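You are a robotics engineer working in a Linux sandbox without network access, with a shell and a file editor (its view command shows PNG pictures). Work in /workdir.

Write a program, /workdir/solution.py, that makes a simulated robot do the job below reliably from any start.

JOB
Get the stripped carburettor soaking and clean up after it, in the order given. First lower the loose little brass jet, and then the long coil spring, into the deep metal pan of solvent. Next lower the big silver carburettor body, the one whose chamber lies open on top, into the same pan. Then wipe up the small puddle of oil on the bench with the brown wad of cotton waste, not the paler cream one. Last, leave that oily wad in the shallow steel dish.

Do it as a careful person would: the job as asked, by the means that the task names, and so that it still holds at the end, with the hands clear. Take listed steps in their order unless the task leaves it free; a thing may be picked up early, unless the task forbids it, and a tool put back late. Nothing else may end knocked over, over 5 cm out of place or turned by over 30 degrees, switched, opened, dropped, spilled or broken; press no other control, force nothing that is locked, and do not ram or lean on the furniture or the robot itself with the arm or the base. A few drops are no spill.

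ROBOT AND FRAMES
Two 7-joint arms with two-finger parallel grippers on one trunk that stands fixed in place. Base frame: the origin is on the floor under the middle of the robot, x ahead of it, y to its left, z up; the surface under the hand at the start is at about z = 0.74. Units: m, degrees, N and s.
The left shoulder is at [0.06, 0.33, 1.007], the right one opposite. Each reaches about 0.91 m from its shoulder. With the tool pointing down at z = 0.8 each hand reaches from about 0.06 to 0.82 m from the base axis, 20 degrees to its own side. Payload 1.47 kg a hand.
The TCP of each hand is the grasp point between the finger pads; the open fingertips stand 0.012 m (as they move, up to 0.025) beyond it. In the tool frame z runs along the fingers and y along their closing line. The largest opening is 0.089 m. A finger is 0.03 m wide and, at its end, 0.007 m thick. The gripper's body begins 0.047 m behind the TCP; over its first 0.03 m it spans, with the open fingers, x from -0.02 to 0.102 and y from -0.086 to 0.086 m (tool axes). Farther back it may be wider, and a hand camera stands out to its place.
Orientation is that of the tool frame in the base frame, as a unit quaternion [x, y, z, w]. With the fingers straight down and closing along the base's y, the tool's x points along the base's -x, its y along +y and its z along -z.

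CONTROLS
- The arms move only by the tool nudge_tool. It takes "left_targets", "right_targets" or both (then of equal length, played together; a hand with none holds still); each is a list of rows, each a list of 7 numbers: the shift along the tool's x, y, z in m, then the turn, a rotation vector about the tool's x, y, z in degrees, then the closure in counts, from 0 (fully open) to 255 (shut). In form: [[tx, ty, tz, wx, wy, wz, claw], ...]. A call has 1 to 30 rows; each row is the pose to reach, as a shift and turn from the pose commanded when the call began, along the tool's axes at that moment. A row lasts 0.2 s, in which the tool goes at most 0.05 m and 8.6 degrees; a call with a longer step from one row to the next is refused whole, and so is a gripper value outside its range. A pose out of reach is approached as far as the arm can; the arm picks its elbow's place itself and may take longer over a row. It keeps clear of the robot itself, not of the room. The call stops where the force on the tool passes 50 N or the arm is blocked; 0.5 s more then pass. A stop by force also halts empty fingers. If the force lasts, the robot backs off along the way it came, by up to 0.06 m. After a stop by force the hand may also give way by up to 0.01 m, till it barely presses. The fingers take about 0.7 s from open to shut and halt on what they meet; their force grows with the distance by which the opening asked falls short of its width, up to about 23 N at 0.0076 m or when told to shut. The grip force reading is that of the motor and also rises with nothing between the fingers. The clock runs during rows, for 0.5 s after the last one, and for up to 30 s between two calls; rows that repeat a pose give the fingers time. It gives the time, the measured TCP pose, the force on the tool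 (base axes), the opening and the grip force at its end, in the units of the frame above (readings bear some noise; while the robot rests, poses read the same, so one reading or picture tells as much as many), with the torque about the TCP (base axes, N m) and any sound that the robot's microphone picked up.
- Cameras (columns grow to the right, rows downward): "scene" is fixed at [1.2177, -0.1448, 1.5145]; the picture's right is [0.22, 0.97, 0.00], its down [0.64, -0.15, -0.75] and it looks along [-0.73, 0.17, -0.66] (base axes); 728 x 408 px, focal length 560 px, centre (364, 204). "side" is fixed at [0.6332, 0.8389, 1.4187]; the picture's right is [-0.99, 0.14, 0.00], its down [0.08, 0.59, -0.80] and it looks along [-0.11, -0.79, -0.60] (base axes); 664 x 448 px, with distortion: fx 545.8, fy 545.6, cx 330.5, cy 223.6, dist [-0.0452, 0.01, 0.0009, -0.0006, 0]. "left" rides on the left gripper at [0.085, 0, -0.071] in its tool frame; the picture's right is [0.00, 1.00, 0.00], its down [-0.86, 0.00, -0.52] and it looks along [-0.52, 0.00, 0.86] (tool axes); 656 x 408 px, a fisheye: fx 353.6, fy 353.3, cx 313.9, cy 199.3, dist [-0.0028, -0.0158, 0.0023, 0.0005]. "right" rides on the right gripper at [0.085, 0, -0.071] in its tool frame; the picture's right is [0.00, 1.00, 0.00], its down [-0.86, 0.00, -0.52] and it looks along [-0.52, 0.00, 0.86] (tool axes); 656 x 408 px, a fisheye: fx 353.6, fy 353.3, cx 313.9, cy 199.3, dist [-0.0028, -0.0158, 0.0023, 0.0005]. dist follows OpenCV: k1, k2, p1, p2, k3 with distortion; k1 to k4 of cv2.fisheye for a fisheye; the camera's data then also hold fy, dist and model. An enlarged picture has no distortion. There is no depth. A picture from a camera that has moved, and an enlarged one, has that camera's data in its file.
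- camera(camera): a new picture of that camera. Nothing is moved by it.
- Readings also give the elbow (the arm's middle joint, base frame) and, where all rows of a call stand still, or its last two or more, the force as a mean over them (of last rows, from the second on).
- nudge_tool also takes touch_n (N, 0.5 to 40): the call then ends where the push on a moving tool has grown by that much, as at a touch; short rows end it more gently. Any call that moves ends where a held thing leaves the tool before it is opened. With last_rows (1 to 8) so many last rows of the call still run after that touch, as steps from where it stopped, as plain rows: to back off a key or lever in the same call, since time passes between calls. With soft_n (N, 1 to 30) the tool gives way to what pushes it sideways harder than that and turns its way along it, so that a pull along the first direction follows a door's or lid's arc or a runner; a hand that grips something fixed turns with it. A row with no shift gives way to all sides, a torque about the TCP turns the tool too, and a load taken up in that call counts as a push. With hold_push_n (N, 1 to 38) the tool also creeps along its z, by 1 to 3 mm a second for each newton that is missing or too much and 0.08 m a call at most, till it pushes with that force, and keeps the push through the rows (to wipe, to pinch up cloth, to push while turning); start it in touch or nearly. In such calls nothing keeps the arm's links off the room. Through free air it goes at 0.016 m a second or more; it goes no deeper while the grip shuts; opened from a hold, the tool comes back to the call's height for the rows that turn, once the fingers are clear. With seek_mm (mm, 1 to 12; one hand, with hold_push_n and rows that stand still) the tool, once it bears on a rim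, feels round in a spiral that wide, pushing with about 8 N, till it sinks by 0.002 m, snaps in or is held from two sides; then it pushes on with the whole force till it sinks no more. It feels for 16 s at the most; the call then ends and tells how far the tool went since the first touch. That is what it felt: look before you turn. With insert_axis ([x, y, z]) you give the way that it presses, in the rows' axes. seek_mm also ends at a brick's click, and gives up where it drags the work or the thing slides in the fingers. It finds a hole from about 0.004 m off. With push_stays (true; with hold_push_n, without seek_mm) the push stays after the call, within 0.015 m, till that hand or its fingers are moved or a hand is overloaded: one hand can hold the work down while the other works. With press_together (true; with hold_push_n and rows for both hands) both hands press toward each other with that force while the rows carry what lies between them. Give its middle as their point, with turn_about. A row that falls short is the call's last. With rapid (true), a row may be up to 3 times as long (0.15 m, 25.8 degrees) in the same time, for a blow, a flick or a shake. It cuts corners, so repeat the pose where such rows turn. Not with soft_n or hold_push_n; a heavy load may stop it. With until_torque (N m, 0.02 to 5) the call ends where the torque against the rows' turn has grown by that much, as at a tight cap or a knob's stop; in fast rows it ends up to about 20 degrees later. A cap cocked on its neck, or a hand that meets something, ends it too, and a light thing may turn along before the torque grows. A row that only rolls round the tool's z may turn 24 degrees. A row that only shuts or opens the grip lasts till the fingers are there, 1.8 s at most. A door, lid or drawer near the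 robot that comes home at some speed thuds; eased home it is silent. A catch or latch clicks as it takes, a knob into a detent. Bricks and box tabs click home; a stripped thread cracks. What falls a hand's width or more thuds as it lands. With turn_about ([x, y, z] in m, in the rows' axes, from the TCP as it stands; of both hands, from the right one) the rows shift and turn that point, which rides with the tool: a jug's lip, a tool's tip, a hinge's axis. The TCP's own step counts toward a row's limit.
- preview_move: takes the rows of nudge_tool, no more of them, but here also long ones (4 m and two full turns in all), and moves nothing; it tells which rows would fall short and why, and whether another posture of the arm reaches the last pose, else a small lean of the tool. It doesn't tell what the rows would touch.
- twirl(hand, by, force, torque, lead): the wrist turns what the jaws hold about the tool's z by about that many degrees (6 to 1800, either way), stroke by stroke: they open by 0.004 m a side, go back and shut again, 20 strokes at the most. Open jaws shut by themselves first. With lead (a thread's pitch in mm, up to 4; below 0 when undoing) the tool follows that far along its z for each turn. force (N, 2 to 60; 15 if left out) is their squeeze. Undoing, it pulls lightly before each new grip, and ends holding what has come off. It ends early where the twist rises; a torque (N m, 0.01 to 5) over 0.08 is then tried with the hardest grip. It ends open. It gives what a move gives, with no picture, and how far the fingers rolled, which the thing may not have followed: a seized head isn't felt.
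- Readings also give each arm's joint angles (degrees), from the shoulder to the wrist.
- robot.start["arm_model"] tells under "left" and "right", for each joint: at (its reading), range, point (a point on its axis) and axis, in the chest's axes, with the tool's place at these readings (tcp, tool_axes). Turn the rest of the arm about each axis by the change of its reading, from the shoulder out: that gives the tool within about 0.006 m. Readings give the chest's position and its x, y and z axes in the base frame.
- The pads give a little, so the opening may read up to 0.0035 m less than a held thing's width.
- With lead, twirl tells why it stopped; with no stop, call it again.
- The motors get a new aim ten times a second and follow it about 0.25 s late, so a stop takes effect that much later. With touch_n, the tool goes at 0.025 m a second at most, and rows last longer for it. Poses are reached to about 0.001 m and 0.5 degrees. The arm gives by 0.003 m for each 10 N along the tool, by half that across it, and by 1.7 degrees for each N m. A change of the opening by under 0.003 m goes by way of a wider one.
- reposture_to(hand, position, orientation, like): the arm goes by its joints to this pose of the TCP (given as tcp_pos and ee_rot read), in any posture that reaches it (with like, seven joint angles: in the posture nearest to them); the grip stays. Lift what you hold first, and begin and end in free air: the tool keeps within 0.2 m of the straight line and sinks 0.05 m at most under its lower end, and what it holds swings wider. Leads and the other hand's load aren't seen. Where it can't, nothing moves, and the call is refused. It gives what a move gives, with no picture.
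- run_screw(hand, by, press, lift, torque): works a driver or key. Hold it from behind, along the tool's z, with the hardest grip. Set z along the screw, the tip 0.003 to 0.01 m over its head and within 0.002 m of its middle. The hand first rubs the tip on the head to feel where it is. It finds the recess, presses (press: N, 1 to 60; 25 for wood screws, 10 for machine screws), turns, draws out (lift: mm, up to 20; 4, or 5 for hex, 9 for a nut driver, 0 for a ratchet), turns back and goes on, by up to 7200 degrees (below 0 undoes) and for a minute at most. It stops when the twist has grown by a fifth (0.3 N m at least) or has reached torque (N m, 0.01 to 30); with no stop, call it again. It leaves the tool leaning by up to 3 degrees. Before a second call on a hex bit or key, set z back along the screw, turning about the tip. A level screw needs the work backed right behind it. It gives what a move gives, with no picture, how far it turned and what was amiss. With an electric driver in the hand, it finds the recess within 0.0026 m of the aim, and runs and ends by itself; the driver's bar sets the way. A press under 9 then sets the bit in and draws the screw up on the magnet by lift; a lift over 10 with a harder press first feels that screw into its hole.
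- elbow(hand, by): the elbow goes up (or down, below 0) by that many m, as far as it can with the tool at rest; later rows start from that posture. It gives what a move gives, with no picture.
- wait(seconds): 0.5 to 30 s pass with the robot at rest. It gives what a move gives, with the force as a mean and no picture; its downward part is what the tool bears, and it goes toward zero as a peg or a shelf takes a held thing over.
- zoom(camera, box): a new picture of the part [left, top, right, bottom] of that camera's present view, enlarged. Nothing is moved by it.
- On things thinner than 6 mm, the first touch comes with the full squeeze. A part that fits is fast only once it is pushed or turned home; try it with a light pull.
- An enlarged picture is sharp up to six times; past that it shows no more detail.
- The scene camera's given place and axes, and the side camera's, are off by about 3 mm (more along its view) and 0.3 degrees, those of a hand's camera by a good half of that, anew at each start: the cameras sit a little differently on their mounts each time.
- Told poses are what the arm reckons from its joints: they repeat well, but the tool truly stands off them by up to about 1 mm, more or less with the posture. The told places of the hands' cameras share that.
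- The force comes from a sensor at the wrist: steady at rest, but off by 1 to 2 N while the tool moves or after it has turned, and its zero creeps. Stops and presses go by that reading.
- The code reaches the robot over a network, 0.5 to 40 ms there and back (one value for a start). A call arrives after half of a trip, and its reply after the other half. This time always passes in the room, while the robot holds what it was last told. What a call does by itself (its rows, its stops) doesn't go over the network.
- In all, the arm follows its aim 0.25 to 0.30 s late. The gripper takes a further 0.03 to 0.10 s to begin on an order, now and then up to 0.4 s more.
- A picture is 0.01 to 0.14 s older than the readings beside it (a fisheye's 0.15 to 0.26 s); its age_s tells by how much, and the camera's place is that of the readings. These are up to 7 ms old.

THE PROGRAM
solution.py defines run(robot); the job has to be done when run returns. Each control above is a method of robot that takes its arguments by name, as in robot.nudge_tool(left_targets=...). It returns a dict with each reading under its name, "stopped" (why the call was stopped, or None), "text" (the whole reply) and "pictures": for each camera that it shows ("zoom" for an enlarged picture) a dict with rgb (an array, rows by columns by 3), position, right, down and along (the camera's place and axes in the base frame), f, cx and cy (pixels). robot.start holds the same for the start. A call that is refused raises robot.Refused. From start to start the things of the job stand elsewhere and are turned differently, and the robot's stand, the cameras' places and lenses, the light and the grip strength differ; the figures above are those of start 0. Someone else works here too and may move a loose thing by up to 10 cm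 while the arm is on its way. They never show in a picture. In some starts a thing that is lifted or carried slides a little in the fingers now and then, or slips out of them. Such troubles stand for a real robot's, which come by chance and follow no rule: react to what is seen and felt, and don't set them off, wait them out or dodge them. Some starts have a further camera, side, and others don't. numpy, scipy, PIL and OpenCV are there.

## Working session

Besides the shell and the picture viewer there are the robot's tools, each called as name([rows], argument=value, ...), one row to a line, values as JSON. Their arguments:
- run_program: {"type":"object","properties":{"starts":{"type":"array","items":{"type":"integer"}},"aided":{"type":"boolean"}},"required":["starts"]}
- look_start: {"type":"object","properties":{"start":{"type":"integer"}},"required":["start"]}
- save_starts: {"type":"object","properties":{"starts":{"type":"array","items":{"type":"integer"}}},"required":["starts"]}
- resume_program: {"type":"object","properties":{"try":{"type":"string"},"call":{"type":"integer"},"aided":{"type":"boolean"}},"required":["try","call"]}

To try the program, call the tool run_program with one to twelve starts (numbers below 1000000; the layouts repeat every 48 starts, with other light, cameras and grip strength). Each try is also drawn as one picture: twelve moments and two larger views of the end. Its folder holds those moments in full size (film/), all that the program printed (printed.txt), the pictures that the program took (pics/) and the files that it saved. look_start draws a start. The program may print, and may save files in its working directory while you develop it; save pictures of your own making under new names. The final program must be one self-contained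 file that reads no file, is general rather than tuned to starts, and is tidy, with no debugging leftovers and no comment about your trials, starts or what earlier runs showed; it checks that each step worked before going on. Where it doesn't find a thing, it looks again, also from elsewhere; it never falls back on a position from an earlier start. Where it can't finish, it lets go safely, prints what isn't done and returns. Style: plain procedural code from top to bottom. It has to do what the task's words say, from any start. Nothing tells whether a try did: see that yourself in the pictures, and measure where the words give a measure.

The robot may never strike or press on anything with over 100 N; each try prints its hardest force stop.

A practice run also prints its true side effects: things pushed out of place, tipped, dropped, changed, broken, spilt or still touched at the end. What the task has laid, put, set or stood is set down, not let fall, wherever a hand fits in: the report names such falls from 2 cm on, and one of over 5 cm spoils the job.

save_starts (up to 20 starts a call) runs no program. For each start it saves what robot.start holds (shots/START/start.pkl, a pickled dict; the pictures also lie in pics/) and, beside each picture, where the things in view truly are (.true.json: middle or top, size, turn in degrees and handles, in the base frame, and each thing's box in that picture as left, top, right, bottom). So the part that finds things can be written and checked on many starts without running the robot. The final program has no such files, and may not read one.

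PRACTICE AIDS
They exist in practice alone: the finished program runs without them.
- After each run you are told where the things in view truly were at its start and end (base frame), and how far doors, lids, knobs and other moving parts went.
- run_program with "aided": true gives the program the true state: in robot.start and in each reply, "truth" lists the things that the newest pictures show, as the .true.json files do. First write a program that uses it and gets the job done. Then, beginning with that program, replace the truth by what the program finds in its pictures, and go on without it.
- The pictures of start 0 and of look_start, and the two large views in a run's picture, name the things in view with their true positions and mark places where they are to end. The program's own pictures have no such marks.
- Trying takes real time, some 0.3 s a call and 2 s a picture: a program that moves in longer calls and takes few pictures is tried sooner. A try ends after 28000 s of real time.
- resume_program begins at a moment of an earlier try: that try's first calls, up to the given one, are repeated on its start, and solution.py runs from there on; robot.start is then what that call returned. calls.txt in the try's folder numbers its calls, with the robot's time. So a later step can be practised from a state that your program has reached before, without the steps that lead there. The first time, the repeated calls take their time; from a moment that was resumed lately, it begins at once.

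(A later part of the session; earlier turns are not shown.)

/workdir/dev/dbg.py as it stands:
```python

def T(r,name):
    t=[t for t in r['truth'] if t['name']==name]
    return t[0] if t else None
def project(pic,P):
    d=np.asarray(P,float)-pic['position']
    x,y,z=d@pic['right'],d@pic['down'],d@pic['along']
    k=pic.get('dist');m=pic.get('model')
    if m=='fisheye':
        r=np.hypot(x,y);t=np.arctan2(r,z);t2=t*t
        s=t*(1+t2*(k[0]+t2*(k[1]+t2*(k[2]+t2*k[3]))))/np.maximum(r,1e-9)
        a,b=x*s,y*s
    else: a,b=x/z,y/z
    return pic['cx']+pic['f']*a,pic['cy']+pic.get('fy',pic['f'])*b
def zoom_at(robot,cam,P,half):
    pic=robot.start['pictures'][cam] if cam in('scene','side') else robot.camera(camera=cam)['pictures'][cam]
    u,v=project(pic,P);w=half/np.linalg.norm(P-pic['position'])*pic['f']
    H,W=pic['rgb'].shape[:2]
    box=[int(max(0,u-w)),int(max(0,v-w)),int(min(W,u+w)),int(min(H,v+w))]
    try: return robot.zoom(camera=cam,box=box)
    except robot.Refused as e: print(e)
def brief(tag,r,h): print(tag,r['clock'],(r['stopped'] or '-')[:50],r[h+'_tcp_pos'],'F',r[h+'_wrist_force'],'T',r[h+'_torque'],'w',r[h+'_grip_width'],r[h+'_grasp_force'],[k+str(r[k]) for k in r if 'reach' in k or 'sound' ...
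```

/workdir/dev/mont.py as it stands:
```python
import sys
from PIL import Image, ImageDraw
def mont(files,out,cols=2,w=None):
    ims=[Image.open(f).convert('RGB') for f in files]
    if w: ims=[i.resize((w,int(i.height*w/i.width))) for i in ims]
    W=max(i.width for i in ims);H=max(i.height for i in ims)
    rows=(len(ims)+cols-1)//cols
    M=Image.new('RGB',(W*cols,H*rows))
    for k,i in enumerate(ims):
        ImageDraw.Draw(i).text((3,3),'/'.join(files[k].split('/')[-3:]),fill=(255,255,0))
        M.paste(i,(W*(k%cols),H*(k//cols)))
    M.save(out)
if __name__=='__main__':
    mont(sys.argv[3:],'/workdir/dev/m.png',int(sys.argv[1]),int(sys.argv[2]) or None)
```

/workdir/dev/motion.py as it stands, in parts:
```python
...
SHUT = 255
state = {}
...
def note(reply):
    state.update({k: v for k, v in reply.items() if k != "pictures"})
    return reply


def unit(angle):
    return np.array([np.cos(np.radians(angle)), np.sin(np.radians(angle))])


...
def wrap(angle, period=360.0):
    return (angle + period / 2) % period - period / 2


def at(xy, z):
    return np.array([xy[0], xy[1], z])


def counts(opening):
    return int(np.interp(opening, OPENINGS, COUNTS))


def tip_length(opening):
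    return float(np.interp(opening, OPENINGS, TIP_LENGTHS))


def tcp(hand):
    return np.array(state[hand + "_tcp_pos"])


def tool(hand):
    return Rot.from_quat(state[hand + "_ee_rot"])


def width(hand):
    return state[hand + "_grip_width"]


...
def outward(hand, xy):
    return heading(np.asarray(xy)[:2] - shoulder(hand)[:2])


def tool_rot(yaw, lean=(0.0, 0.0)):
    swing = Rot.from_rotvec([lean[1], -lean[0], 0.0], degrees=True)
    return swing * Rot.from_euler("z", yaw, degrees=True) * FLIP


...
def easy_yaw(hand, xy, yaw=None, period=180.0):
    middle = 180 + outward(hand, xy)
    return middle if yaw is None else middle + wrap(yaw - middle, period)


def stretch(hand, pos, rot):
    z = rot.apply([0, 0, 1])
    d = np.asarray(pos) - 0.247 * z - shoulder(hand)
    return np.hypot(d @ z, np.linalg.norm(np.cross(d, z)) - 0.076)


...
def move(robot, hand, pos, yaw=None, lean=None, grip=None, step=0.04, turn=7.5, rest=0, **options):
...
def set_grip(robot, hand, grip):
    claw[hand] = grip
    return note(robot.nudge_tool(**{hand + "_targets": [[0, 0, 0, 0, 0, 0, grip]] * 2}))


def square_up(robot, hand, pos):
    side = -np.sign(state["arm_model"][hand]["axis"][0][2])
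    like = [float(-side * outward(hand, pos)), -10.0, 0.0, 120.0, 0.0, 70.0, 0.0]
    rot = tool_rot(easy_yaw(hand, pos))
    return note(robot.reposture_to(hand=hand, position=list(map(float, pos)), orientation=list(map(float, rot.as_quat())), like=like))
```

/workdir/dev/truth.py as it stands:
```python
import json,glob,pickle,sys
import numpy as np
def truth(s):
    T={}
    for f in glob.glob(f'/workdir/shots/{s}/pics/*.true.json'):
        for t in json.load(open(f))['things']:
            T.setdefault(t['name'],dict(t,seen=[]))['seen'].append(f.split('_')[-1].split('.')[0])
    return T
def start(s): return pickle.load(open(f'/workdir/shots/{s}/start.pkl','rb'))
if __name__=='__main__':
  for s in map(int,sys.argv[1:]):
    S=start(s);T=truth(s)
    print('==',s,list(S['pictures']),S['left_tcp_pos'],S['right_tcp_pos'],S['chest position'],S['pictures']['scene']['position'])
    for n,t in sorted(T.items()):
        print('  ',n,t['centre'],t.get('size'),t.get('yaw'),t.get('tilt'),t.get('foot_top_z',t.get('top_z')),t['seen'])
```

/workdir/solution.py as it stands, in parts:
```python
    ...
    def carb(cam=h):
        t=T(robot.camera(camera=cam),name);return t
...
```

```bash
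cd /workdir && python3 dev/mont.py 3 0 runs/003_start1/pics/0{65,69,72,75,79}_zoom.png; tail -25 runs/003_start1/solution.py | cut -c1-200; cat runs/003_start1/printed.txt | tail -8 | cut -c1-200
```

```text
    st=robot.start
    c=T(st,'stripped carburettor');carb=np.array(c['centre'])
    repost(robot,'right',[0.35,-0.35,1.05],down(180))
    repost(robot,'left',[0.45,0.2,1.0],down(180))
    for yaw in (53,143,233,323):
        a=np.radians(yaw);u=np.array([np.cos(a),np.sin(a),0])
        p=carb-u*0.115+[0,0,0.13]
        p[2]=0.88
        repost(robot,'left',[*p[:2],0.98],down(yaw,10))
        r=go(robot,'left',p,down(yaw,10));brief(r,'left')
        zoom_at(robot,'left',carb,0.07)
        go(robot,'left',[*p[:2],0.98])
    repost(robot,'left',[0.40,0.1,0.95],down(180))
    go(robot,'left',[0.40,0.1,0.80])
    for c in (0,50,100,150,180,210,235,255):
        go(robot,'left',[0.40,0.1,0.775],c=c,hold=5)
        r=go(robot,'left',[0.40,0.1,0.74],step=0.002,touch_n=3);print(c,end=' ');brief(r,'left')
        r=note(robot.wait(seconds=0.5));brief(r,'left')
    print(r['text'])
    go(robot,'left',[0.40,0.1,0.9],c=0)
    repost(robot,'right',[0.40,-0.25,0.93],down(90,35))
    P=np.array([0.4,0.1,0.97])
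    for yaw,c in((180,0),(90,0),(90,100),(90,255),(270,255)):
        go(robot,'left',[0.40,0.1,0.9],down(yaw),c=c,hold=4)
        zoom_at(robot,'right',P,0.15)
right_torque: [-0.01, 0.14, -0.05]
right_grip_width: 0.0888
right_grasp_force: 0.0
right_joint angles: [-3.2, -37.1, -0.5, 135.9, -0.4, 81.4, -3.5]
right_elbow: [-0.0751, -0.3231, 1.2719]
chest position: [0.0001, -0.0, 1.007]
chest axes: [[1.0, 0.0, 0.0], [0.0, 1.0, 0.0], [0.0, 0.0, 1.0]]
repost [ -5. -19.  -2. 146.  39.  63.  62.] [-5.6, -18.3, -1.2, 146.1, 39.4, 63.3, 61.7] 79.0 None
```

View /workdir/dev/m.png

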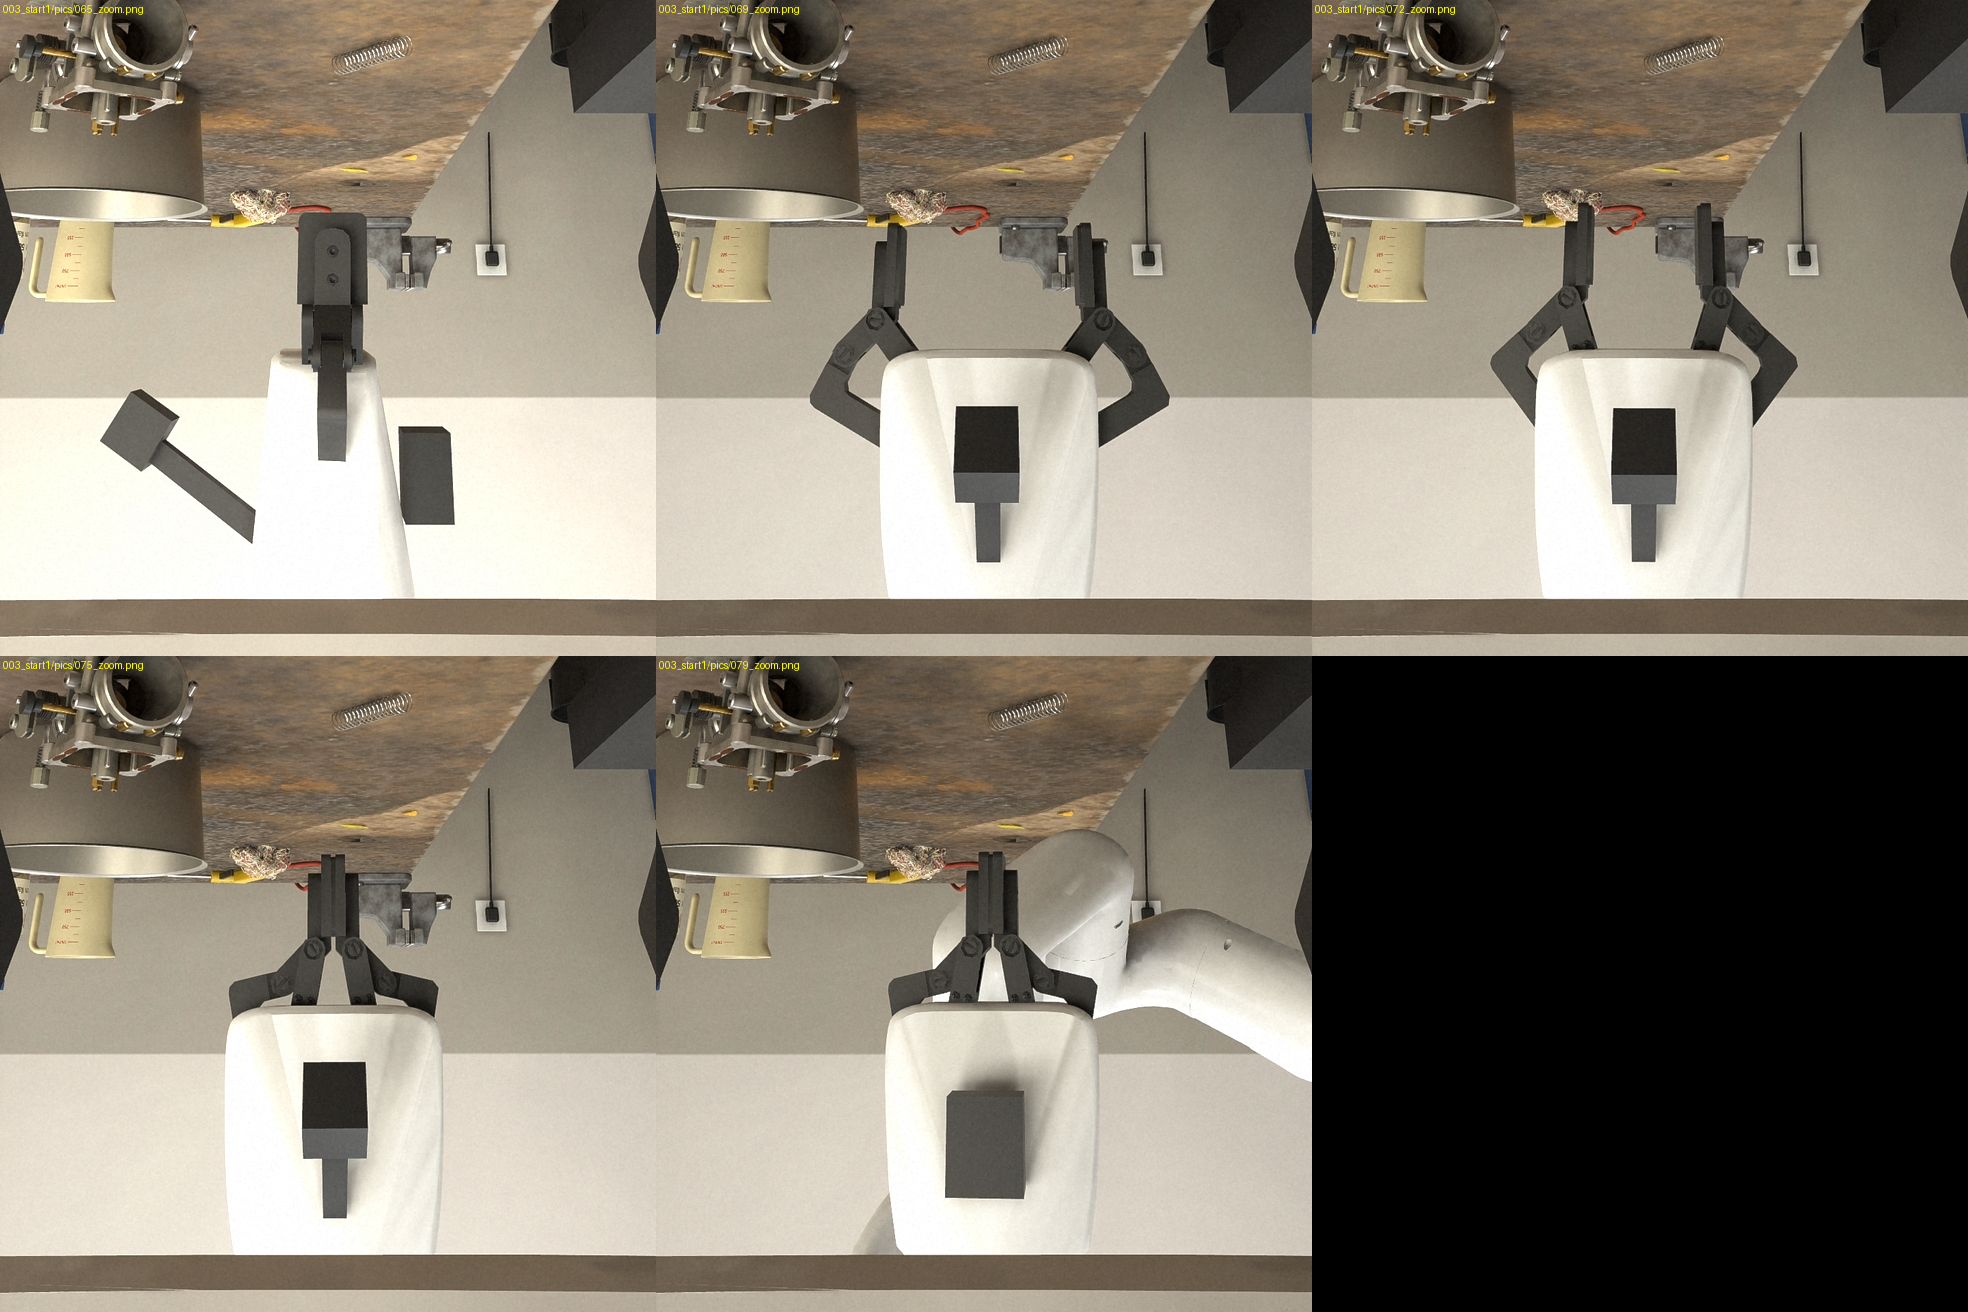

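```bash
cd /workdir && cat > dev/carb.py <<'EOF'

PAN_RIM, PAN_RADIUS = 0.842, 0.096
REACH = 0.64


def hand_points(pos, rot, opening):
    """Points along the outline of the gripper and its camera, in the base frame."""
    half, tip = opening / 2, tip_length(opening)
    link = np.interp(opening, [0, 0.054, 0.089], [0.05, 0.073, 0.086]), np.interp(opening, [0, 0.054, 0.089], [-0.035, -0.053, -0.071])
    side = np.array([(0.015, half + 0.008, tip), (0.015, half + 0.015, tip - 0.042), (0.008, *link),
                     (0.025, 0.05, -0.047), (0.04, 0.052, -0.165), (0.05, 0.05, -0.25)])
    camera = np.array([(0.04, 0.015, -0.135), (0.075, 0.015, -0.08), (0.093, 0.015, -0.066), (0.112, 0.015, -0.09)])
    box = np.array([(-0.03, 0.018, -0.084), (-0.058, 0.018, -0.084), (-0.058, 0.018, -0.13)])
    chains = [chain * [1, y, 1] for chain in (side, side * [-1, 1, 1], camera, box) for y in (1, -1)]
    return pos + rot.apply(np.vstack([np.linspace(chain[:-1], chain[1:], 8).reshape(-1, 3) for chain in chains]))


def pan_gap(points, pan):
    radius = np.linalg.norm(points[:, :2] - pan, axis=1)
    return np.hypot(np.maximum(abs(radius - PAN_RADIUS) - 0.003, 0), np.maximum(points[:, 2] - PAN_RIM, 0)).min()


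def flange_grip(hand, centre, carb_yaw, way, lean, twist=0):
    """Pose that dips the lower corners of the leaning fingers beside the flange."""
    anchor, z = ((0.0068, 0), 0.801) if way % 180 == 0 else ((0, 0.005), 0.810)
    corner = at(centre + unit(carb_yaw) * anchor[0] + unit(carb_yaw + 90) * anchor[1], z)
    direction = carb_yaw + way + twist
    yaw, lean = easy_yaw(hand, centre, direction + 180, 360), unit(direction) * lean
    return corner + tool_rot(yaw, lean).apply([0.015, 0, -tip_length(0.055)]), yaw, lean


def usable(hand, pose, opening, pan):
    pos, rot = pose[0], tool_rot(*pose[1:])
    return (stretch(hand, pos + [0, 0, 0.02], rot) < REACH and abs(pose[1] - easy_yaw(hand, pos)) < 125
            and pan_gap(hand_points(pos, rot, opening), pan) > 0.008)


def deep_grip(hand, centre, carb_yaw, pan):
    ways = sorted((0, 180), key=lambda way: abs(wrap(carb_yaw + way - outward(hand, centre))))
    poses = (flange_grip(hand, centre, carb_yaw, way, lean) for way in ways for lean in (40, 35, 45, 30))
    return next((pose for pose in poses if usable(hand, pose, 0.072, pan)), None)


def plan_fetch(hand, centre, carb_yaw, pan):
    grips = [(way, lean, twist) for twist in (0, -8, 8, -15, 15) for lean in (45, 52, 60) for way in (0, 180, -90, 90)]
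    grip = next((g for g in grips if usable(hand, flange_grip(hand, centre, carb_yaw, *g), 0.08, pan)), None)
    if grip is None:
        return None
    shifts = [(d, turn, bend) for d in np.arange(0, 0.16, 0.02) for turn in range(-60, 61, 15) for bend in (0, -30, 30, -60, 60)]
    for d, turn, bend in sorted(shifts, key=lambda s: s[0] + abs(s[1]) / 1500 + abs(s[2]) / 6000):
        goal = centre - unit(outward(hand, centre) + bend) * d
        spare = goal + unit(outward(hand, goal)) * 0.012
        pose = flange_grip(hand, goal, carb_yaw + grip[2] + turn, *grip[:2])
        if (np.linalg.norm(goal - pan) > 0.18 and usable(hand, pose, 0.08, pan)
                and deep_grip(hand, spare, carb_yaw + grip[2] + turn, pan)):
            return flange_grip(hand, centre, carb_yaw, *grip), pose
    return None
EOF
cat > dev/exp5.py <<'EOF'
def run(robot):
    st=note(robot.start);h='left';name='stripped carburettor'
    known={t['name']:t for t in st['truth']}
    def see(n=name,cam=h):
        for t in robot.camera(camera=cam)['truth']: known[t['name']]=t
        return known[n]
    def mv(*a,**k):
        r=move(robot,h,*a,**k)
        ex=[x+str(r[x]) for x in r if 'reach' in x]
        if ex or (r['stopped'] and 'touch_n' not in k): print('  !!',r['clock'],r['stopped'],ex,r[h+'_tcp_pos'])
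        return r
    def rel(tag):
        t=see();print('  ',tag,state['clock'],np.round(tool(h).inv().apply(np.array(t['centre'])-tcp(h)),3),'z',t['centre'][2],'tilt',t['tilt'],'w',width(h),state[h+'_wrist_force'][2])
    square_up(robot,'right',[0.35,-0.40,1.05]); square_up(robot,'left',[0.55,0.2,1.05])
    mv([0.6,0.2,1.05],180,(31,0));see()
    pan=np.array(known['wash pan']['centre'][:2])
    def take(pose,w):
        p,yaw,L=pose;back=at(-unit(outward(h,p))*0.03,0)
        mv(at(tcp(h),0.95));mv(at(p+back,0.95),yaw,L,grip=counts(w));mv(p+[0,0,0.02])
        mv(p,step=0.002,touch_n=1.5);print('   short',round(tcp(h)[2]-p[2],4))
        mv(tcp(h)+[0,0,0.001]);set_grip(robot,h,SHUT);rel('shut');return back
    for attempt in range(4):
        t=see();cy=t['yaw'];c=np.array(t['centre'][:2])-0.0058*unit(cy)
        if t['tilt']>10: print('tumbled',t);return
        pose=deep_grip(h,c,cy,pan)
        if pose is None:
            plan=plan_fetch(h,c,cy,pan);print('fetch',plan)
            if plan is None:return
            take(plan[0],0.08);dz=tcp(h)[2]-plan[0][0][2]
            mv(tcp(h)+[0,0,0.008],step=0.004);rel('up')
            mv(plan[1][0]+[0,0,dz+0.008],*plan[1][1:],step=0.01,turn=4);rel('fetched')
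            mv(plan[1][0]+[0,0,dz-0.003],step=0.002,touch_n=4)
            set_grip(robot,h,counts(0.08));mv(tcp(h)+[0,0,0.04]);continue
        print('deep',pose)
        back=take(pose,0.072);p0=tcp(h);off=p0[:2]-c
        mv(p0+[0,0,0.015],step=0.005);rel('lift')
        r=mv(p0+back*0.6+[0,0,0.122],step=0.015);rel('high')
        if width(h)<0.03: robot.wait(seconds=2);mv(at(tcp(h),0.97),grip=0);see(cam='scene');continue
        r=mv(at(pan+off,p0[2]+0.122),step=0.015);rel('over')
        if width(h)<0.03: robot.wait(seconds=2);mv(at(tcp(h),0.97),grip=0);see(cam='scene');continue
        mv(at(tcp(h),p0[2]+0.015),step=0.01);rel('in')
        mv(at(tcp(h),p0[2]-0.005),step=0.002,touch_n=4);rel('touch')
        set_grip(robot,h,counts(0.072));mv(at(tcp(h),0.95),step=0.02)
        break
EOF
cat dev/motion.py dev/dbg.py dev/carb.py dev/exp5.py > solution.py
cat > dev/t.py <<'EOF'
import sys;sys.path.insert(0,'dev')
exec(open('dev/motion.py').read());exec(open('dev/carb.py').read())
from truth import *
import time
for s in range(20):
    note(start(s));T=truth(s)
    t=T['stripped carburettor'];cy=t['yaw'];c=np.array(t['centre'][:2])-0.0058*unit(cy);pan=np.array(T['wash pan']['centre'][:2])
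    t0=time.time();g=deep_grip('left',c,cy,pan)
    f=None if g else plan_fetch('left',c,cy,pan)
    print(s,g and np.round([g[1],np.linalg.norm(g[2])]),f and [(np.round(p[0],3),round(p[1]),round(np.linalg.norm(p[2]))) for p in f],round(time.time()-t0,2))
EOF
python3 dev/t.py
```

```text
0 [118.  40.] None 0.0
1 [233.  40.] None 0.0
2 [93. 40.] None 0.0
3 [115.  40.] None 0.0
4 [131.  40.] None 0.0
5 None [(array([0.838, 0.245, 0.836]), 160, 45), (array([0.841, 0.249, 0.836]), 130, 45)] 0.03
6 None [(array([0.842, 0.289, 0.836]), 178, 45), (array([0.845, 0.296, 0.836]), 133, 45)] 0.06
7 None [(array([0.885, 0.24 , 0.836]), 203, 45), (array([0.847, 0.242, 0.836]), 218, 45)] 0.12
8 [83. 40.] None 0.0
9 [134.  40.] None 0.0
10 [105.  40.] None 0.0
11 None [(array([0.884, 0.2  , 0.835]), 209, 52), (array([0.845, 0.205, 0.835]), 224, 52)] 0.12
12 [243.  40.] None 0.0
13 [250.  40.] None 0.0
14 [240.  40.] None 0.0
15 [82. 40.] None 0.0
16 [187.  40.] None 0.0
17 [214.  40.] None 0.0
18 None [(array([0.793, 0.166, 0.836]), 184, 45), (array([0.794, 0.163, 0.836]), 199, 45)] 0.02
19 [186.  45.] None 0.0
```

run_program(starts=[5,6,7,11,18,19,13,8], aided=true)

```text
start 5: the program ran to its end; ended at 56 s after 39 calls; force stops 0; side effects: none; picture: runs/016_start5/film.png
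truly, at the start (base frame, m): main jet middle [0.446, -0.06, 0.743], turned -90.0 degrees; wash pan middle [0.575, 0.2, 0.791], turned -145.0 degrees; slide spring middle [0.38, 0.239, 0.748], turned 76.0 degrees; stripped carburettor middle [0.849, 0.247, 0.785], turned 70.0 degrees; oily cotton waste middle [0.767, -0.134, 0.756]; steel parts dish middle [0.482, -0.398, 0.761], turned 152.0 degrees; big screwdriver middle [0.706, -0.361, 0.753], turned 33.0 degrees
truly, at the end (base frame, m): main jet middle [0.446, -0.06, 0.743], turned -90.0 degrees; wash pan middle [0.575, 0.2, 0.791], turned -145.0 degrees; slide spring middle [0.38, 0.239, 0.748], turned 76.0 degrees; stripped carburettor middle [0.58, 0.204, 0.789], turned 39.0 degrees; oily cotton waste middle [0.767, -0.134, 0.756]; steel parts dish middle [0.482, -0.398, 0.761], turned 152.0 degrees; pilot jet middle [0.586, 0.208, 0.827], turned 39.0 degrees; idle screw middle [0.624, 0.209, 0.823], turned to 180.0 degrees (shut 0.0, open 540.0); choke knob middle [0.604, 0.164, 0.797], slid to -0.0 (shut 0.0, open 0.013); throttle lever middle [0.62, 0.194, 0.791], turned to -0.0 degrees (shut 0.0, open 75.0); pebble middle [0.612, 0.547, 0.742], turned -40.0 degrees; sweet wrapper middle [0.633, 0.559, 0.74], its own corners [[0.611, 0.556, 0.74], [0.649, 0.545, 0.74], [0.655, 0.562, 0.74], [0.617, 0.574, 0.74]], 100% lying open; big screwdriver middle [0.706, -0.361, 0.753], turned 33.0 degrees
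truly, parts that move: idle screw turns from 0 (shut) to 540 (open) degrees: 180 at the start, 180 to 180 on the way, 180 at the end; choke knob slides from 0 (shut) to 13 (open) mm: 0 at the start, 0 to 0 on the way, -0 at the end; throttle lever turns from 0 (shut) to 75 (open) degrees: -0 at the start, -0 to -0 on the way, -0 at the end
fetch ((array([0.83759797, 0.24497777, 0.83623597]), np.float64(160.0), array([ 42.28616794, -15.39090645])), (array([0.84057377, 0.24922767, 0.83623597]), np.float64(130.0), array([ 28.92544244, -34.47199994])))
   short 0.0003
   shut 17.9 [-0.029 -0.003  0.044] z 0.786 tilt 0 w 0.0567 0.2
   up 19.4 [-0.029 -0.003  0.045] z 0.794 tilt 0 w 0.0567 -5.0
   fetched 22.0 [-0.029 -0.003  0.045] z 0.793 tilt 0 w 0.0567 -4.6
deep (array([0.84966561, 0.24191943, 0.82757389]), np.float64(219.0), array([31.08583846, 25.17281564]))
   short -0.0005
   shut 39.8 [-0.025 -0.     0.033] z 0.786 tilt 0 w 0.0551 2.2
   lift 41.4 [-0.026 -0.001  0.034] z 0.799 tilt 1 w 0.0551 -4.9
   high 43.7 [-0.027 -0.     0.033] z 0.907 tilt 1 w 0.0551 -5.2
   over 47.9 [-0.026 -0.     0.034] z 0.907 tilt 0 w 0.0551 -4.7
   in 50.8 [-0.025 -0.     0.034] z 0.801 tilt 1 w 0.0551 -4.1
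   touch 53.0 [-0.026 -0.     0.034] z 0.79 tilt 0 w 0.0551 -2.8

start 6: the program ran to its end; ended at 58 s after 39 calls; force stops 0; side effects: none; picture: runs/016_start6/film.png
truly, at the start (base frame, m): main jet middle [0.396, 0.04, 0.743], turned -90.0 degrees; wash pan middle [0.581, 0.242, 0.791], turned 5.0 degrees; slide spring middle [0.286, 0.11, 0.748], turned -33.0 degrees; stripped carburettor middle [0.852, 0.294, 0.785], turned 88.0 degrees; oily cotton waste middle [0.717, -0.034, 0.756]; steel parts dish middle [0.344, -0.188, 0.761], turned -38.0 degrees
truly, at the end (base frame, m): main jet middle [0.396, 0.04, 0.743], turned -90.0 degrees; wash pan middle [0.581, 0.242, 0.791], turned 5.0 degrees; slide spring middle [0.286, 0.11, 0.748], turned -33.0 degrees; stripped carburettor middle [0.586, 0.247, 0.789], turned 43.0 degrees; oily cotton waste middle [0.717, -0.034, 0.756]; steel parts dish middle [0.344, -0.188, 0.761], turned -38.0 degrees; pilot jet middle [0.592, 0.252, 0.827], turned 43.0 degrees; idle screw middle [0.63, 0.255, 0.823], turned to 180.0 degrees (shut 0.0, open 540.0); choke knob middle [0.613, 0.209, 0.797], slid to 0.0 (shut 0.0, open 0.013); throttle lever middle [0.627, 0.239, 0.791], turned to -0.0 degrees (shut 0.0, open 75.0); big screwdriver middle [0.657, -0.261, 0.753], turned 33.0 degrees; plunger nut middle [0.878, 0.036, 0.746], turned -125.0 degrees; bowl screw middle [0.905, 0.079, 0.743], turned -19.0 degrees; bowl screw middle [0.86, 0.011, 0.743], turned 72.0 degrees; bowl screw middle [0.909, 0.055, 0.743], turned -69.0 degrees
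truly, parts that move: idle screw turns from 0 (shut) to 540 (open) degrees: 180 at the start, 180 to 180 on the way, 180 at the end; choke knob slides from 0 (shut) to 13 (open) mm: 0 at the start, 0 to 0 on the way, 0 at the end; throttle lever turns from 0 (shut) to 75 (open) degrees: -0 at the start, -0 to -0 on the way, -0 at the end
fetch ((array([0.84178092, 0.28855332, 0.83623597]), np.float64(178.0), array([44.97258722, -1.57047735])), (array([0.84496207, 0.29553372, 0.83623597]), np.float64(133.0), array([ 30.6899262 , -32.91091657])))
   short -0.0006
   shut 19.9 [-0.029 -0.003  0.044] z 0.786 tilt 0 w 0.0567 1.7
   up 21.2 [-0.028 -0.004  0.044] z 0.791 tilt 0 w 0.0567 -5.0
   fetched 24.9 [-0.029 -0.004  0.044] z 0.796 tilt 1 w 0.0567 -4.7
deep (array([0.85374424, 0.28882898, 0.82757389]), np.float64(223.0), array([29.25414806, 27.2799344 ]))
   short 0.0008
   shut 42.5 [-0.026  0.     0.034] z 0.785 tilt 0 w 0.0551 3.3
   lift 44.0 [-0.026  0.     0.034] z 0.798 tilt 0 w 0.0551 -4.1
   high 46.2 [-0.026 -0.     0.034] z 0.908 tilt 0 w 0.0551 -4.3
   over 50.5 [-0.028  0.001  0.038] z 0.903 tilt 2 w 0.0548 -4.8
   in 53.4 [-0.028  0.     0.037] z 0.797 tilt 3 w 0.0548 -3.5
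   touch 55.1 [-0.028  0.001  0.037] z 0.791 tilt 2 w 0.0548 -3.0

start 7: the program ran to its end; ended at 57 s after 39 calls; force stops 0; side effects: none; picture: runs/016_start7/film.png
truly, at the start (base frame, m): main jet middle [0.396, -0.01, 0.743], turned -90.0 degrees; wash pan middle [0.677, 0.377, 0.791], turned 61.0 degrees; slide spring middle [0.35, 0.204, 0.748], turned 90.0 degrees; stripped carburettor middle [0.892, 0.249, 0.785], turned 113.0 degrees; oily cotton waste middle [0.717, -0.084, 0.756]; steel parts dish middle [0.356, -0.169, 0.761], turned 92.0 degrees
truly, at the end (base frame, m): main jet middle [0.396, -0.01, 0.743], turned -90.0 degrees; wash pan middle [0.677, 0.377, 0.791], turned 61.0 degrees; slide spring middle [0.35, 0.204, 0.748], turned 90.0 degrees; stripped carburettor middle [0.674, 0.381, 0.789], turned 129.0 degrees; oily cotton waste middle [0.717, -0.084, 0.756]; steel parts dish middle [0.356, -0.169, 0.761], turned 92.0 degrees; pilot jet middle [0.67, 0.387, 0.827], turned 129.0 degrees; idle screw middle [0.669, 0.426, 0.823], turned to 180.0 degrees (shut 0.0, open 540.0); choke knob middle [0.714, 0.405, 0.797], slid to 0.0 (shut 0.0, open 0.013); throttle lever middle [0.684, 0.422, 0.791], turned to -0.0 degrees (shut 0.0, open 75.0); sweet wrapper middle [0.583, 0.609, 0.74], its own corners [[0.561, 0.606, 0.74], [0.599, 0.595, 0.74], [0.605, 0.612, 0.74], [0.567, 0.624, 0.74]], 100% lying open; big screwdriver middle [0.657, -0.311, 0.753], turned 33.0 degrees
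truly, parts that move: idle screw turns from 0 (shut) to 540 (open) degrees: 180 at the start, 180 to 180 on the way, 180 at the end; throttle lever turns from 0 (shut) to 75 (open) degrees: -0 at the start, -0 to -0 on the way, -0 at the end; choke knob slides from 0 (shut) to 13 (open) mm: 0 at the start, 0 to 0 on the way, 0 at the end
fetch ((array([0.88504024, 0.23974487, 0.83623597]), np.float64(203.0), array([41.42271841, 17.58290078])), (array([0.84658016, 0.24160288, 0.83623597]), np.float64(218.0), array([35.46048391, 27.70476639])))
   short -0.001
   shut 20.4 [-0.028 -0.004  0.043] z 0.786 tilt 0 w 0.0567 2.1
   up 21.9 [-0.028 -0.004  0.044] z 0.793 tilt 0 w 0.0567 -4.4
   fetched 23.5 [-0.028 -0.004  0.045] z 0.792 tilt 1 w 0.0567 -5.2
deep (array([0.85171156, 0.25492906, 0.82757389]), np.float64(128.0), array([ 24.62645901, -31.52043014]))
   short -0.0011
   shut 41.5 [-0.024 -0.001  0.037] z 0.786 tilt 0 w 0.0553 2.8
   lift 42.9 [-0.025 -0.     0.037] z 0.798 tilt 0 w 0.0553 -4.4
   high 45.2 [-0.025 -0.     0.037] z 0.908 tilt 0 w 0.0553 -4.6
   over 48.7 [-0.024 -0.     0.037] z 0.908 tilt 0 w 0.0553 -4.9
   in 51.5 [-0.024  0.     0.037] z 0.801 tilt 0 w 0.0553 -3.5
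   touch 53.8 [-0.025 -0.     0.036] z 0.79 tilt 0 w 0.0553 -2.5

start 11: the program ran to its end; ended at 53 s after 39 calls; force stops 0; side effects: none; picture: runs/016_start11/film.png
truly, at the start (base frame, m): main jet middle [0.396, -0.06, 0.743], turned -90.0 degrees; wash pan middle [0.575, 0.175, 0.791], turned 13.0 degrees; slide spring middle [0.366, 0.077, 0.748], turned 151.0 degrees; stripped carburettor middle [0.89, 0.196, 0.785], turned -61.0 degrees; oily cotton waste middle [0.717, -0.134, 0.756]; steel parts dish middle [0.416, -0.456, 0.761], turned 165.0 degrees
truly, at the end (base frame, m): main jet middle [0.396, -0.06, 0.743], turned -90.0 degrees; wash pan middle [0.575, 0.175, 0.791], turned 13.0 degrees; slide spring middle [0.366, 0.077, 0.748], turned 151.0 degrees; stripped carburettor middle [0.578, 0.17, 0.789], turned -46.0 degrees; oily cotton waste middle [0.717, -0.134, 0.756]; steel parts dish middle [0.416, -0.456, 0.761], turned 165.0 degrees; pilot jet middle [0.583, 0.165, 0.827], turned -46.0 degrees; idle screw middle [0.587, 0.126, 0.823], turned to 179.8 degrees (shut 0.0, open 540.0); choke knob middle [0.541, 0.143, 0.797], slid to 0.0 (shut 0.0, open 0.013); throttle lever middle [0.571, 0.129, 0.791], turned to -0.0 degrees (shut 0.0, open 75.0); big screwdriver middle [0.656, -0.361, 0.753], turned 33.0 degrees; pebble middle [0.562, 0.547, 0.742], turned -40.0 degrees; bowl screw middle [0.904, -0.021, 0.743], turned -19.0 degrees; plunger nut middle [0.878, -0.064, 0.746], turned -125.0 degrees; bowl screw middle [0.86, -0.089, 0.743], turned 72.0 degrees; sweet wrapper middle [0.583, 0.559, 0.74], its own corners [[0.561, 0.556, 0.74], [0.599, 0.545, 0.74], [0.605, 0.562, 0.74], [0.567,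 0.574, 0.74]], 100% lying open
truly, parts that move: choke knob slides from 0 (shut) to 13 (open) mm: 0 at the start, 0 to 0 on the way, 0 at the end; idle screw turns from 0 (shut) to 540 (open) degrees: 180 at the start, 179.8 to 180 on the way, 179.8 at the end; throttle lever turns from 0 (shut) to 75 (open) degrees: -0 at the start, -0 to -0 on the way, -0 at the end
fetch ((array([0.88440447, 0.1995298 , 0.83542829]), np.float64(209.0), array([45.48022477, 25.21010025])), (array([0.8453772 , 0.20503062, 0.83542829]), np.float64(224.0), array([37.40566962, 36.12223526])))
   short -0.0001
   shut 19.2 [-0.036  0.004  0.034] z 0.786 tilt 0 w 0.0568 0.0
   up 20.4 [-0.037  0.004  0.033] z 0.793 tilt 0 w 0.0568 -4.6
   fetched 22.0 [-0.037  0.004  0.034] z 0.795 tilt 1 w 0.0568 -4.9
deep (array([0.84880725, 0.20523513, 0.82757389]), np.float64(134.0), array([ 27.78633482, -28.77359201]))
   short 0.0004
   shut 37.2 [-0.026 -0.     0.035] z 0.786 tilt 0 w 0.0551 0.4
   lift 38.5 [-0.027  0.     0.034] z 0.8 tilt 0 w 0.0551 -4.8
   high 40.7 [-0.027 -0.     0.035] z 0.908 tilt 0 w 0.0551 -4.4
   over 44.9 [-0.027 -0.     0.035] z 0.908 tilt 0 w 0.0551 -4.2
   in 47.6 [-0.027 -0.     0.035] z 0.8 tilt 0 w 0.0551 -4.0
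   touch 49.8 [-0.026  0.     0.035] z 0.79 tilt 0 w 0.0551 -2.8

start 18: the program ran to its end; ended at 54 s after 39 calls; force stops 0; side effects: none; picture: runs/016_start18/film.png
truly, at the start (base frame, m): main jet middle [0.346, -0.06, 0.743], turned -90.0 degrees; wash pan middle [0.562, 0.255, 0.791], turned 150.0 degrees; slide spring middle [0.212, 0.142, 0.748], turned -85.0 degrees; stripped carburettor middle [0.803, 0.172, 0.785], turned 94.0 degrees; oily cotton waste middle [0.667, -0.134, 0.756]; steel parts dish middle [0.34, -0.287, 0.761], turned -156.0 degrees; big screwdriver middle [0.606, -0.361, 0.753], turned 33.0 degrees
truly, at the end (base frame, m): main jet middle [0.346, -0.06, 0.743], turned -90.0 degrees; wash pan middle [0.562, 0.255, 0.791], turned 150.0 degrees; slide spring middle [0.212, 0.142, 0.748], turned -85.0 degrees; stripped carburettor middle [0.562, 0.261, 0.789], turned 110.0 degrees; oily cotton waste middle [0.667, -0.134, 0.756]; steel parts dish middle [0.34, -0.287, 0.761], turned -156.0 degrees; pilot jet middle [0.559, 0.268, 0.827], turned 110.0 degrees; idle screw middle [0.571, 0.304, 0.823], turned to 180.0 degrees (shut 0.0, open 540.0); choke knob middle [0.607, 0.27, 0.797], slid to 0.0 (shut 0.0, open 0.013); throttle lever middle [0.584, 0.295, 0.791], turned to -0.0 degrees (shut 0.0, open 75.0); pebble middle [0.512, 0.547, 0.742], turned -40.0 degrees; big screwdriver middle [0.606, -0.361, 0.753], turned 33.0 degrees; sweet wrapper middle [0.533, 0.559, 0.74], its own corners [[0.511, 0.556, 0.74], [0.549, 0.545, 0.74], [0.555, 0.562, 0.74], [0.517, 0.574, 0.74]], 100% lying open
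truly, parts that move: idle screw turns from 0 (shut) to 540 (open) degrees: 180 at the start, 180 to 180 on the way, 180 at the end; throttle lever turns from 0 (shut) to 75 (open) degrees: -0 at the start, -0 to -0 on the way, -0 at the end; choke knob slides from 0 (shut) to 13 (open) mm: 0 at the start, 0 to 0 on the way, 0 at the end
fetch ((array([0.79340624, 0.16551498, 0.83623597]), np.float64(184.0), array([44.89038226,  3.13904132])), (array([0.79392788, 0.16295104, 0.83623597]), np.float64(199.0), array([42.5483359 , 14.65056695])))
   short -0.0002
   shut 18.4 [-0.028 -0.004  0.043] z 0.786 tilt 0 w 0.0568 0.2
   up 19.7 [-0.028 -0.004  0.043] z 0.794 tilt 0 w 0.0568 -4.8
   fetched 21.3 [-0.028 -0.005  0.044] z 0.794 tilt 0 w 0.0568 -4.4
deep (array([0.80178985, 0.17451453, 0.82757389]), np.float64(109.0), array([ 13.02272618, -37.82074302]))
   short -0.0003
   shut 38.0 [-0.025 -0.     0.036] z 0.786 tilt 0 w 0.0553 3.4
   lift 39.3 [-0.025 -0.     0.037] z 0.799 tilt 0 w 0.0553 -4.3
   high 41.6 [-0.025 -0.     0.037] z 0.907 tilt 0 w 0.0553 -4.8
   over 45.7 [-0.025 -0.     0.037] z 0.907 tilt 0 w 0.0553 -4.6
   in 48.5 [-0.025  0.     0.036] z 0.801 tilt 0 w 0.0553 -3.9
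   touch 50.7 [-0.026  0.     0.036] z 0.79 tilt 0 w 0.0553 -3.1

start 19: the program ran to its end; ended at 28 s after 22 calls; force stops 0; side effects: carburettor was dropped, not set down; picture: runs/016_start19/film.png
truly, at the start (base frame, m): main jet middle [0.446, -0.06, 0.743], turned -90.0 degrees; wash pan middle [0.698, 0.163, 0.791], turned -100.0 degrees; slide spring middle [0.447, 0.186, 0.748], turned -110.0 degrees; stripped carburettor middle [0.916, 0.221, 0.785], turned -174.0 degrees; oily cotton waste middle [0.767, -0.134, 0.756]; steel parts dish middle [0.47, -0.32, 0.761], turned -37.0 degrees
truly, at the end (base frame, m): main jet middle [0.446, -0.06, 0.743], turned -90.0 degrees; wash pan middle [0.698, 0.163, 0.791], turned -100.0 degrees; slide spring middle [0.447, 0.186, 0.748], turned -110.0 degrees; stripped carburettor middle [0.809, 0.244, 0.79], turned -55.0 degrees; oily cotton waste middle [0.767, -0.134, 0.756]; steel parts dish middle [0.47, -0.32, 0.761], turned -37.0 degrees; choke knob middle [0.791, 0.287, 0.795], slid to 0.0 (shut 0.0, open 0.013); throttle lever middle [0.801, 0.275, 0.765], turned to -0.0 degrees (shut 0.0, open 75.0); idle screw middle [0.772, 0.259, 0.751], turned to 175.5 degrees (shut 0.0, open 540.0); bowl screw middle [0.954, -0.021, 0.743], turned -19.0 degrees; throttle slide middle [1.072, 0.012, 0.758], turned -108.0 degrees; bowl screw middle [0.959, -0.045, 0.743], turned -69.0 degrees; printed wrapper middle [0.992, -0.037, 0.74], its own corners [[0.838, -0.011, 0.746], [0.961, -0.191, 0.74], [1.146, -0.063, 0.744], [1.023, 0.116, 0.747]], 100% lying open; plunger nut middle [0.928, -0.064, 0.746], turned -125.0 degrees; bowl screw middle [0.91, -0.089, 0.743],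 turned 72.0 degrees; cable bracket middle [1.055, -0.048, 0.746], turned 10.0 degrees
truly, parts that move: idle screw turns from 0 (shut) to 540 (open) degrees: 180 at the start, 175.5 to 180 on the way, 175.5 at the end; throttle lever turns from 0 (shut) to 75 (open) degrees: -0 at the start, -0 to -0 on the way, -0 at the end; choke knob slides from 0 (shut) to 13 (open) mm: 0 at the start, 0 to 0 on the way, 0 at the end
deep (array([0.91001023, 0.22037045, 0.82723597]), np.float64(186.0), array([44.75348529,  4.70378085]))
   short -0.0033
   shut 18.9 [-0.024 -0.003  0.035] z 0.785 tilt 0 w 0.0552 2.7
   lift 20.5 [-0.024 -0.003  0.035] z 0.798 tilt 1 w 0.0552 -4.3
   high 22.9 [-0.166 -0.025  0.057] z 0.793 tilt 81 w 0.034 0.6
  !! 23.7 stopped in row 2 (left hand): the held thing left the tool; the commanded pose is now the measured one [] [0.891, 0.2223, 0.949]
   over 23.7 [-0.169 -0.03   0.056] z 0.79 tilt 91 w 0.0 0.3
tumbled {'name': 'stripped carburettor', 'centre': [0.809, 0.244, 0.79], 'size': [0.102, 0.088, 0.091], 'yaw': -55.0, 'tilt': 91, 'foot_top_z': [0.738, 0.843]}

start 13: the program ran to its end; ended at 34 s after 24 calls; force stops 0; side effects: none; picture: runs/016_start13/film.png
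truly, at the start (base frame, m): main jet middle [0.346, -0.01, 0.743], turned -90.0 degrees; wash pan middle [0.496, 0.292, 0.791], turned 3.0 degrees; slide spring middle [0.326, 0.268, 0.748], turned -8.0 degrees; stripped carburettor middle [0.692, 0.307, 0.785], turned 70.0 degrees; oily cotton waste middle [0.667, -0.084, 0.756]; steel parts dish middle [0.37, -0.326, 0.761], turned 168.0 degrees
truly, at the end (base frame, m): main jet middle [0.346, -0.01, 0.743], turned -90.0 degrees; wash pan middle [0.496, 0.292, 0.791], turned 3.0 degrees; slide spring middle [0.326, 0.268, 0.748], turned -8.0 degrees; stripped carburettor middle [0.497, 0.298, 0.789], turned 70.0 degrees; oily cotton waste middle [0.667, -0.084, 0.756]; steel parts dish middle [0.37, -0.326, 0.761], turned 168.0 degrees; pilot jet middle [0.5, 0.305, 0.827], turned 70.0 degrees; idle screw middle [0.533, 0.325, 0.823], turned to 180.0 degrees (shut 0.0, open 540.0); choke knob middle [0.538, 0.276, 0.797], slid to 0.0 (shut 0.0, open 0.013); throttle lever middle [0.537, 0.31, 0.791], turned to -0.0 degrees (shut 0.0, open 75.0); big screwdriver middle [0.607, -0.311, 0.753], turned 33.0 degrees; pebble middle [0.512, 0.597, 0.742], turned -40.0 degrees; sweet wrapper middle [0.533, 0.609, 0.74], its own corners [[0.511, 0.606, 0.74], [0.549, 0.595, 0.74], [0.555, 0.612, 0.74], [0.517, 0.624, 0.74]], 100% lying open
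truly, parts that move: idle screw turns from 0 (shut) to 540 (open) degrees: 180 at the start, 180 to 180 on the way, 180 at the end; choke knob slides from 0 (shut) to 13 (open) mm: 0 at the start, 0 to 0 on the way, 0 at the end; throttle lever turns from 0 (shut) to 75 (open) degrees: -0 at the start, -0 to -0 on the way, -0 at the end
deep (array([0.69141274, 0.30538651, 0.82757389]), np.float64(250.0), array([13.68080573, 37.58770483]))
   short -0.0009
   shut 19.2 [-0.025  0.     0.034] z 0.786 tilt 0 w 0.0549 -0.2
   lift 20.6 [-0.026  0.     0.034] z 0.8 tilt 0 w 0.0549 -4.9
   high 22.7 [-0.025 -0.     0.034] z 0.908 tilt 0 w 0.0549 -5.1
   over 25.7 [-0.026 -0.001  0.034] z 0.908 tilt 0 w 0.0549 -4.8
   in 28.5 [-0.026  0.     0.034] z 0.8 tilt 0 w 0.0549 -3.9
   touch 30.6 [-0.026  0.     0.033] z 0.79 tilt 0 w 0.0549 -3.1

start 8: the program ran to its end; ended at 28 s after 20 calls; force stops 0; side effects: none; picture: runs/016_start8/film.png
truly, at the start (base frame, m): main jet middle [0.396, -0.01, 0.743], turned -90.0 degrees; wash pan middle [0.551, 0.275, 0.791], turned 179.0 degrees; slide spring middle [0.268, 0.064, 0.748], turned -79.0 degrees; stripped carburettor middle [0.716, 0.165, 0.785], turned 83.0 degrees; oily cotton waste middle [0.717, -0.084, 0.756]; steel parts dish middle [0.358, -0.152, 0.761], turned 64.0 degrees
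truly, at the end (base frame, m): main jet middle [0.396, -0.01, 0.743], turned -90.0 degrees; wash pan middle [0.551, 0.275, 0.791], turned 179.0 degrees; slide spring middle [0.268, 0.064, 0.748], turned -79.0 degrees; stripped carburettor middle [0.878, 0.073, 0.785], turned 37.0 degrees; oily cotton waste middle [0.717, -0.084, 0.756]; steel parts dish middle [0.358, -0.152, 0.761], turned 64.0 degrees; choke knob middle [0.845, 0.104, 0.798], slid to -0.0 (shut 0.0, open 0.013); throttle lever middle [0.878, 0.111, 0.802], turned to -0.0 degrees (shut 0.0, open 75.0); idle screw middle [0.888, 0.126, 0.77], turned to 182.3 degrees (shut 0.0, open 540.0); bowl screw middle [0.904, 0.029, 0.743], turned -19.0 degrees; plunger nut middle [0.878, -0.014, 0.746], turned -125.0 degrees; bowl screw middle [0.909, 0.005, 0.743], turned -69.0 degrees; bowl screw middle [0.86, -0.039, 0.743], turned 72.0 degrees; printed wrapper middle [0.942, 0.013, 0.74], its own corners [[0.788, 0.039, 0.746], [0.911, -0.141, 0.74], [1.096, -0.013, 0.744], [0.972, 0.166, 0.747]], 100% lying open; twin float middle [0.905, -0.051, 0.749], turned -67.0 degrees; big screwdriver middle [0.657, -0.311, 0.753], turned 33.0 degrees
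truly, parts that move: idle screw turns from 0 (shut) to 540 (open) degrees: 180 at the start, 180 to 182.3 on the way, 182.3 at the end; throttle lever turns from 0 (shut) to 75 (open) degrees: -0 at the start, -0 to -0 on the way, -0 at the end; choke knob slides from 0 (shut) to 13 (open) mm: 0 at the start, 0 to 0 on the way, -0 at the end
deep (array([0.71645299, 0.16868933, 0.82757389]), np.float64(82.99999999999997), array([ -4.87477374, -39.70184607]))
   short -0.0008
   shut 21.0 [-0.024 -0.     0.037] z 0.785 tilt 0 w 0.0553 2.4
   lift 22.4 [-0.024  0.     0.036] z 0.799 tilt 0 w 0.0553 -4.7
  !! 24.4 stopped in row 8 (left hand): the held thing left the tool; the commanded pose is now the measured one [] [0.7023, 0.1716, 0.9267]
   high 24.4 [-0.03  -0.203  0.158] z 0.787 tilt 137 w 0.0 1.5
tumbled {'name': 'stripped carburettor', 'centre': [0.878, 0.073, 0.785], 'size': [0.102, 0.088, 0.091], 'yaw': 37.0, 'tilt': 153, 'foot_top_z': [0.72, 0.851]}
```

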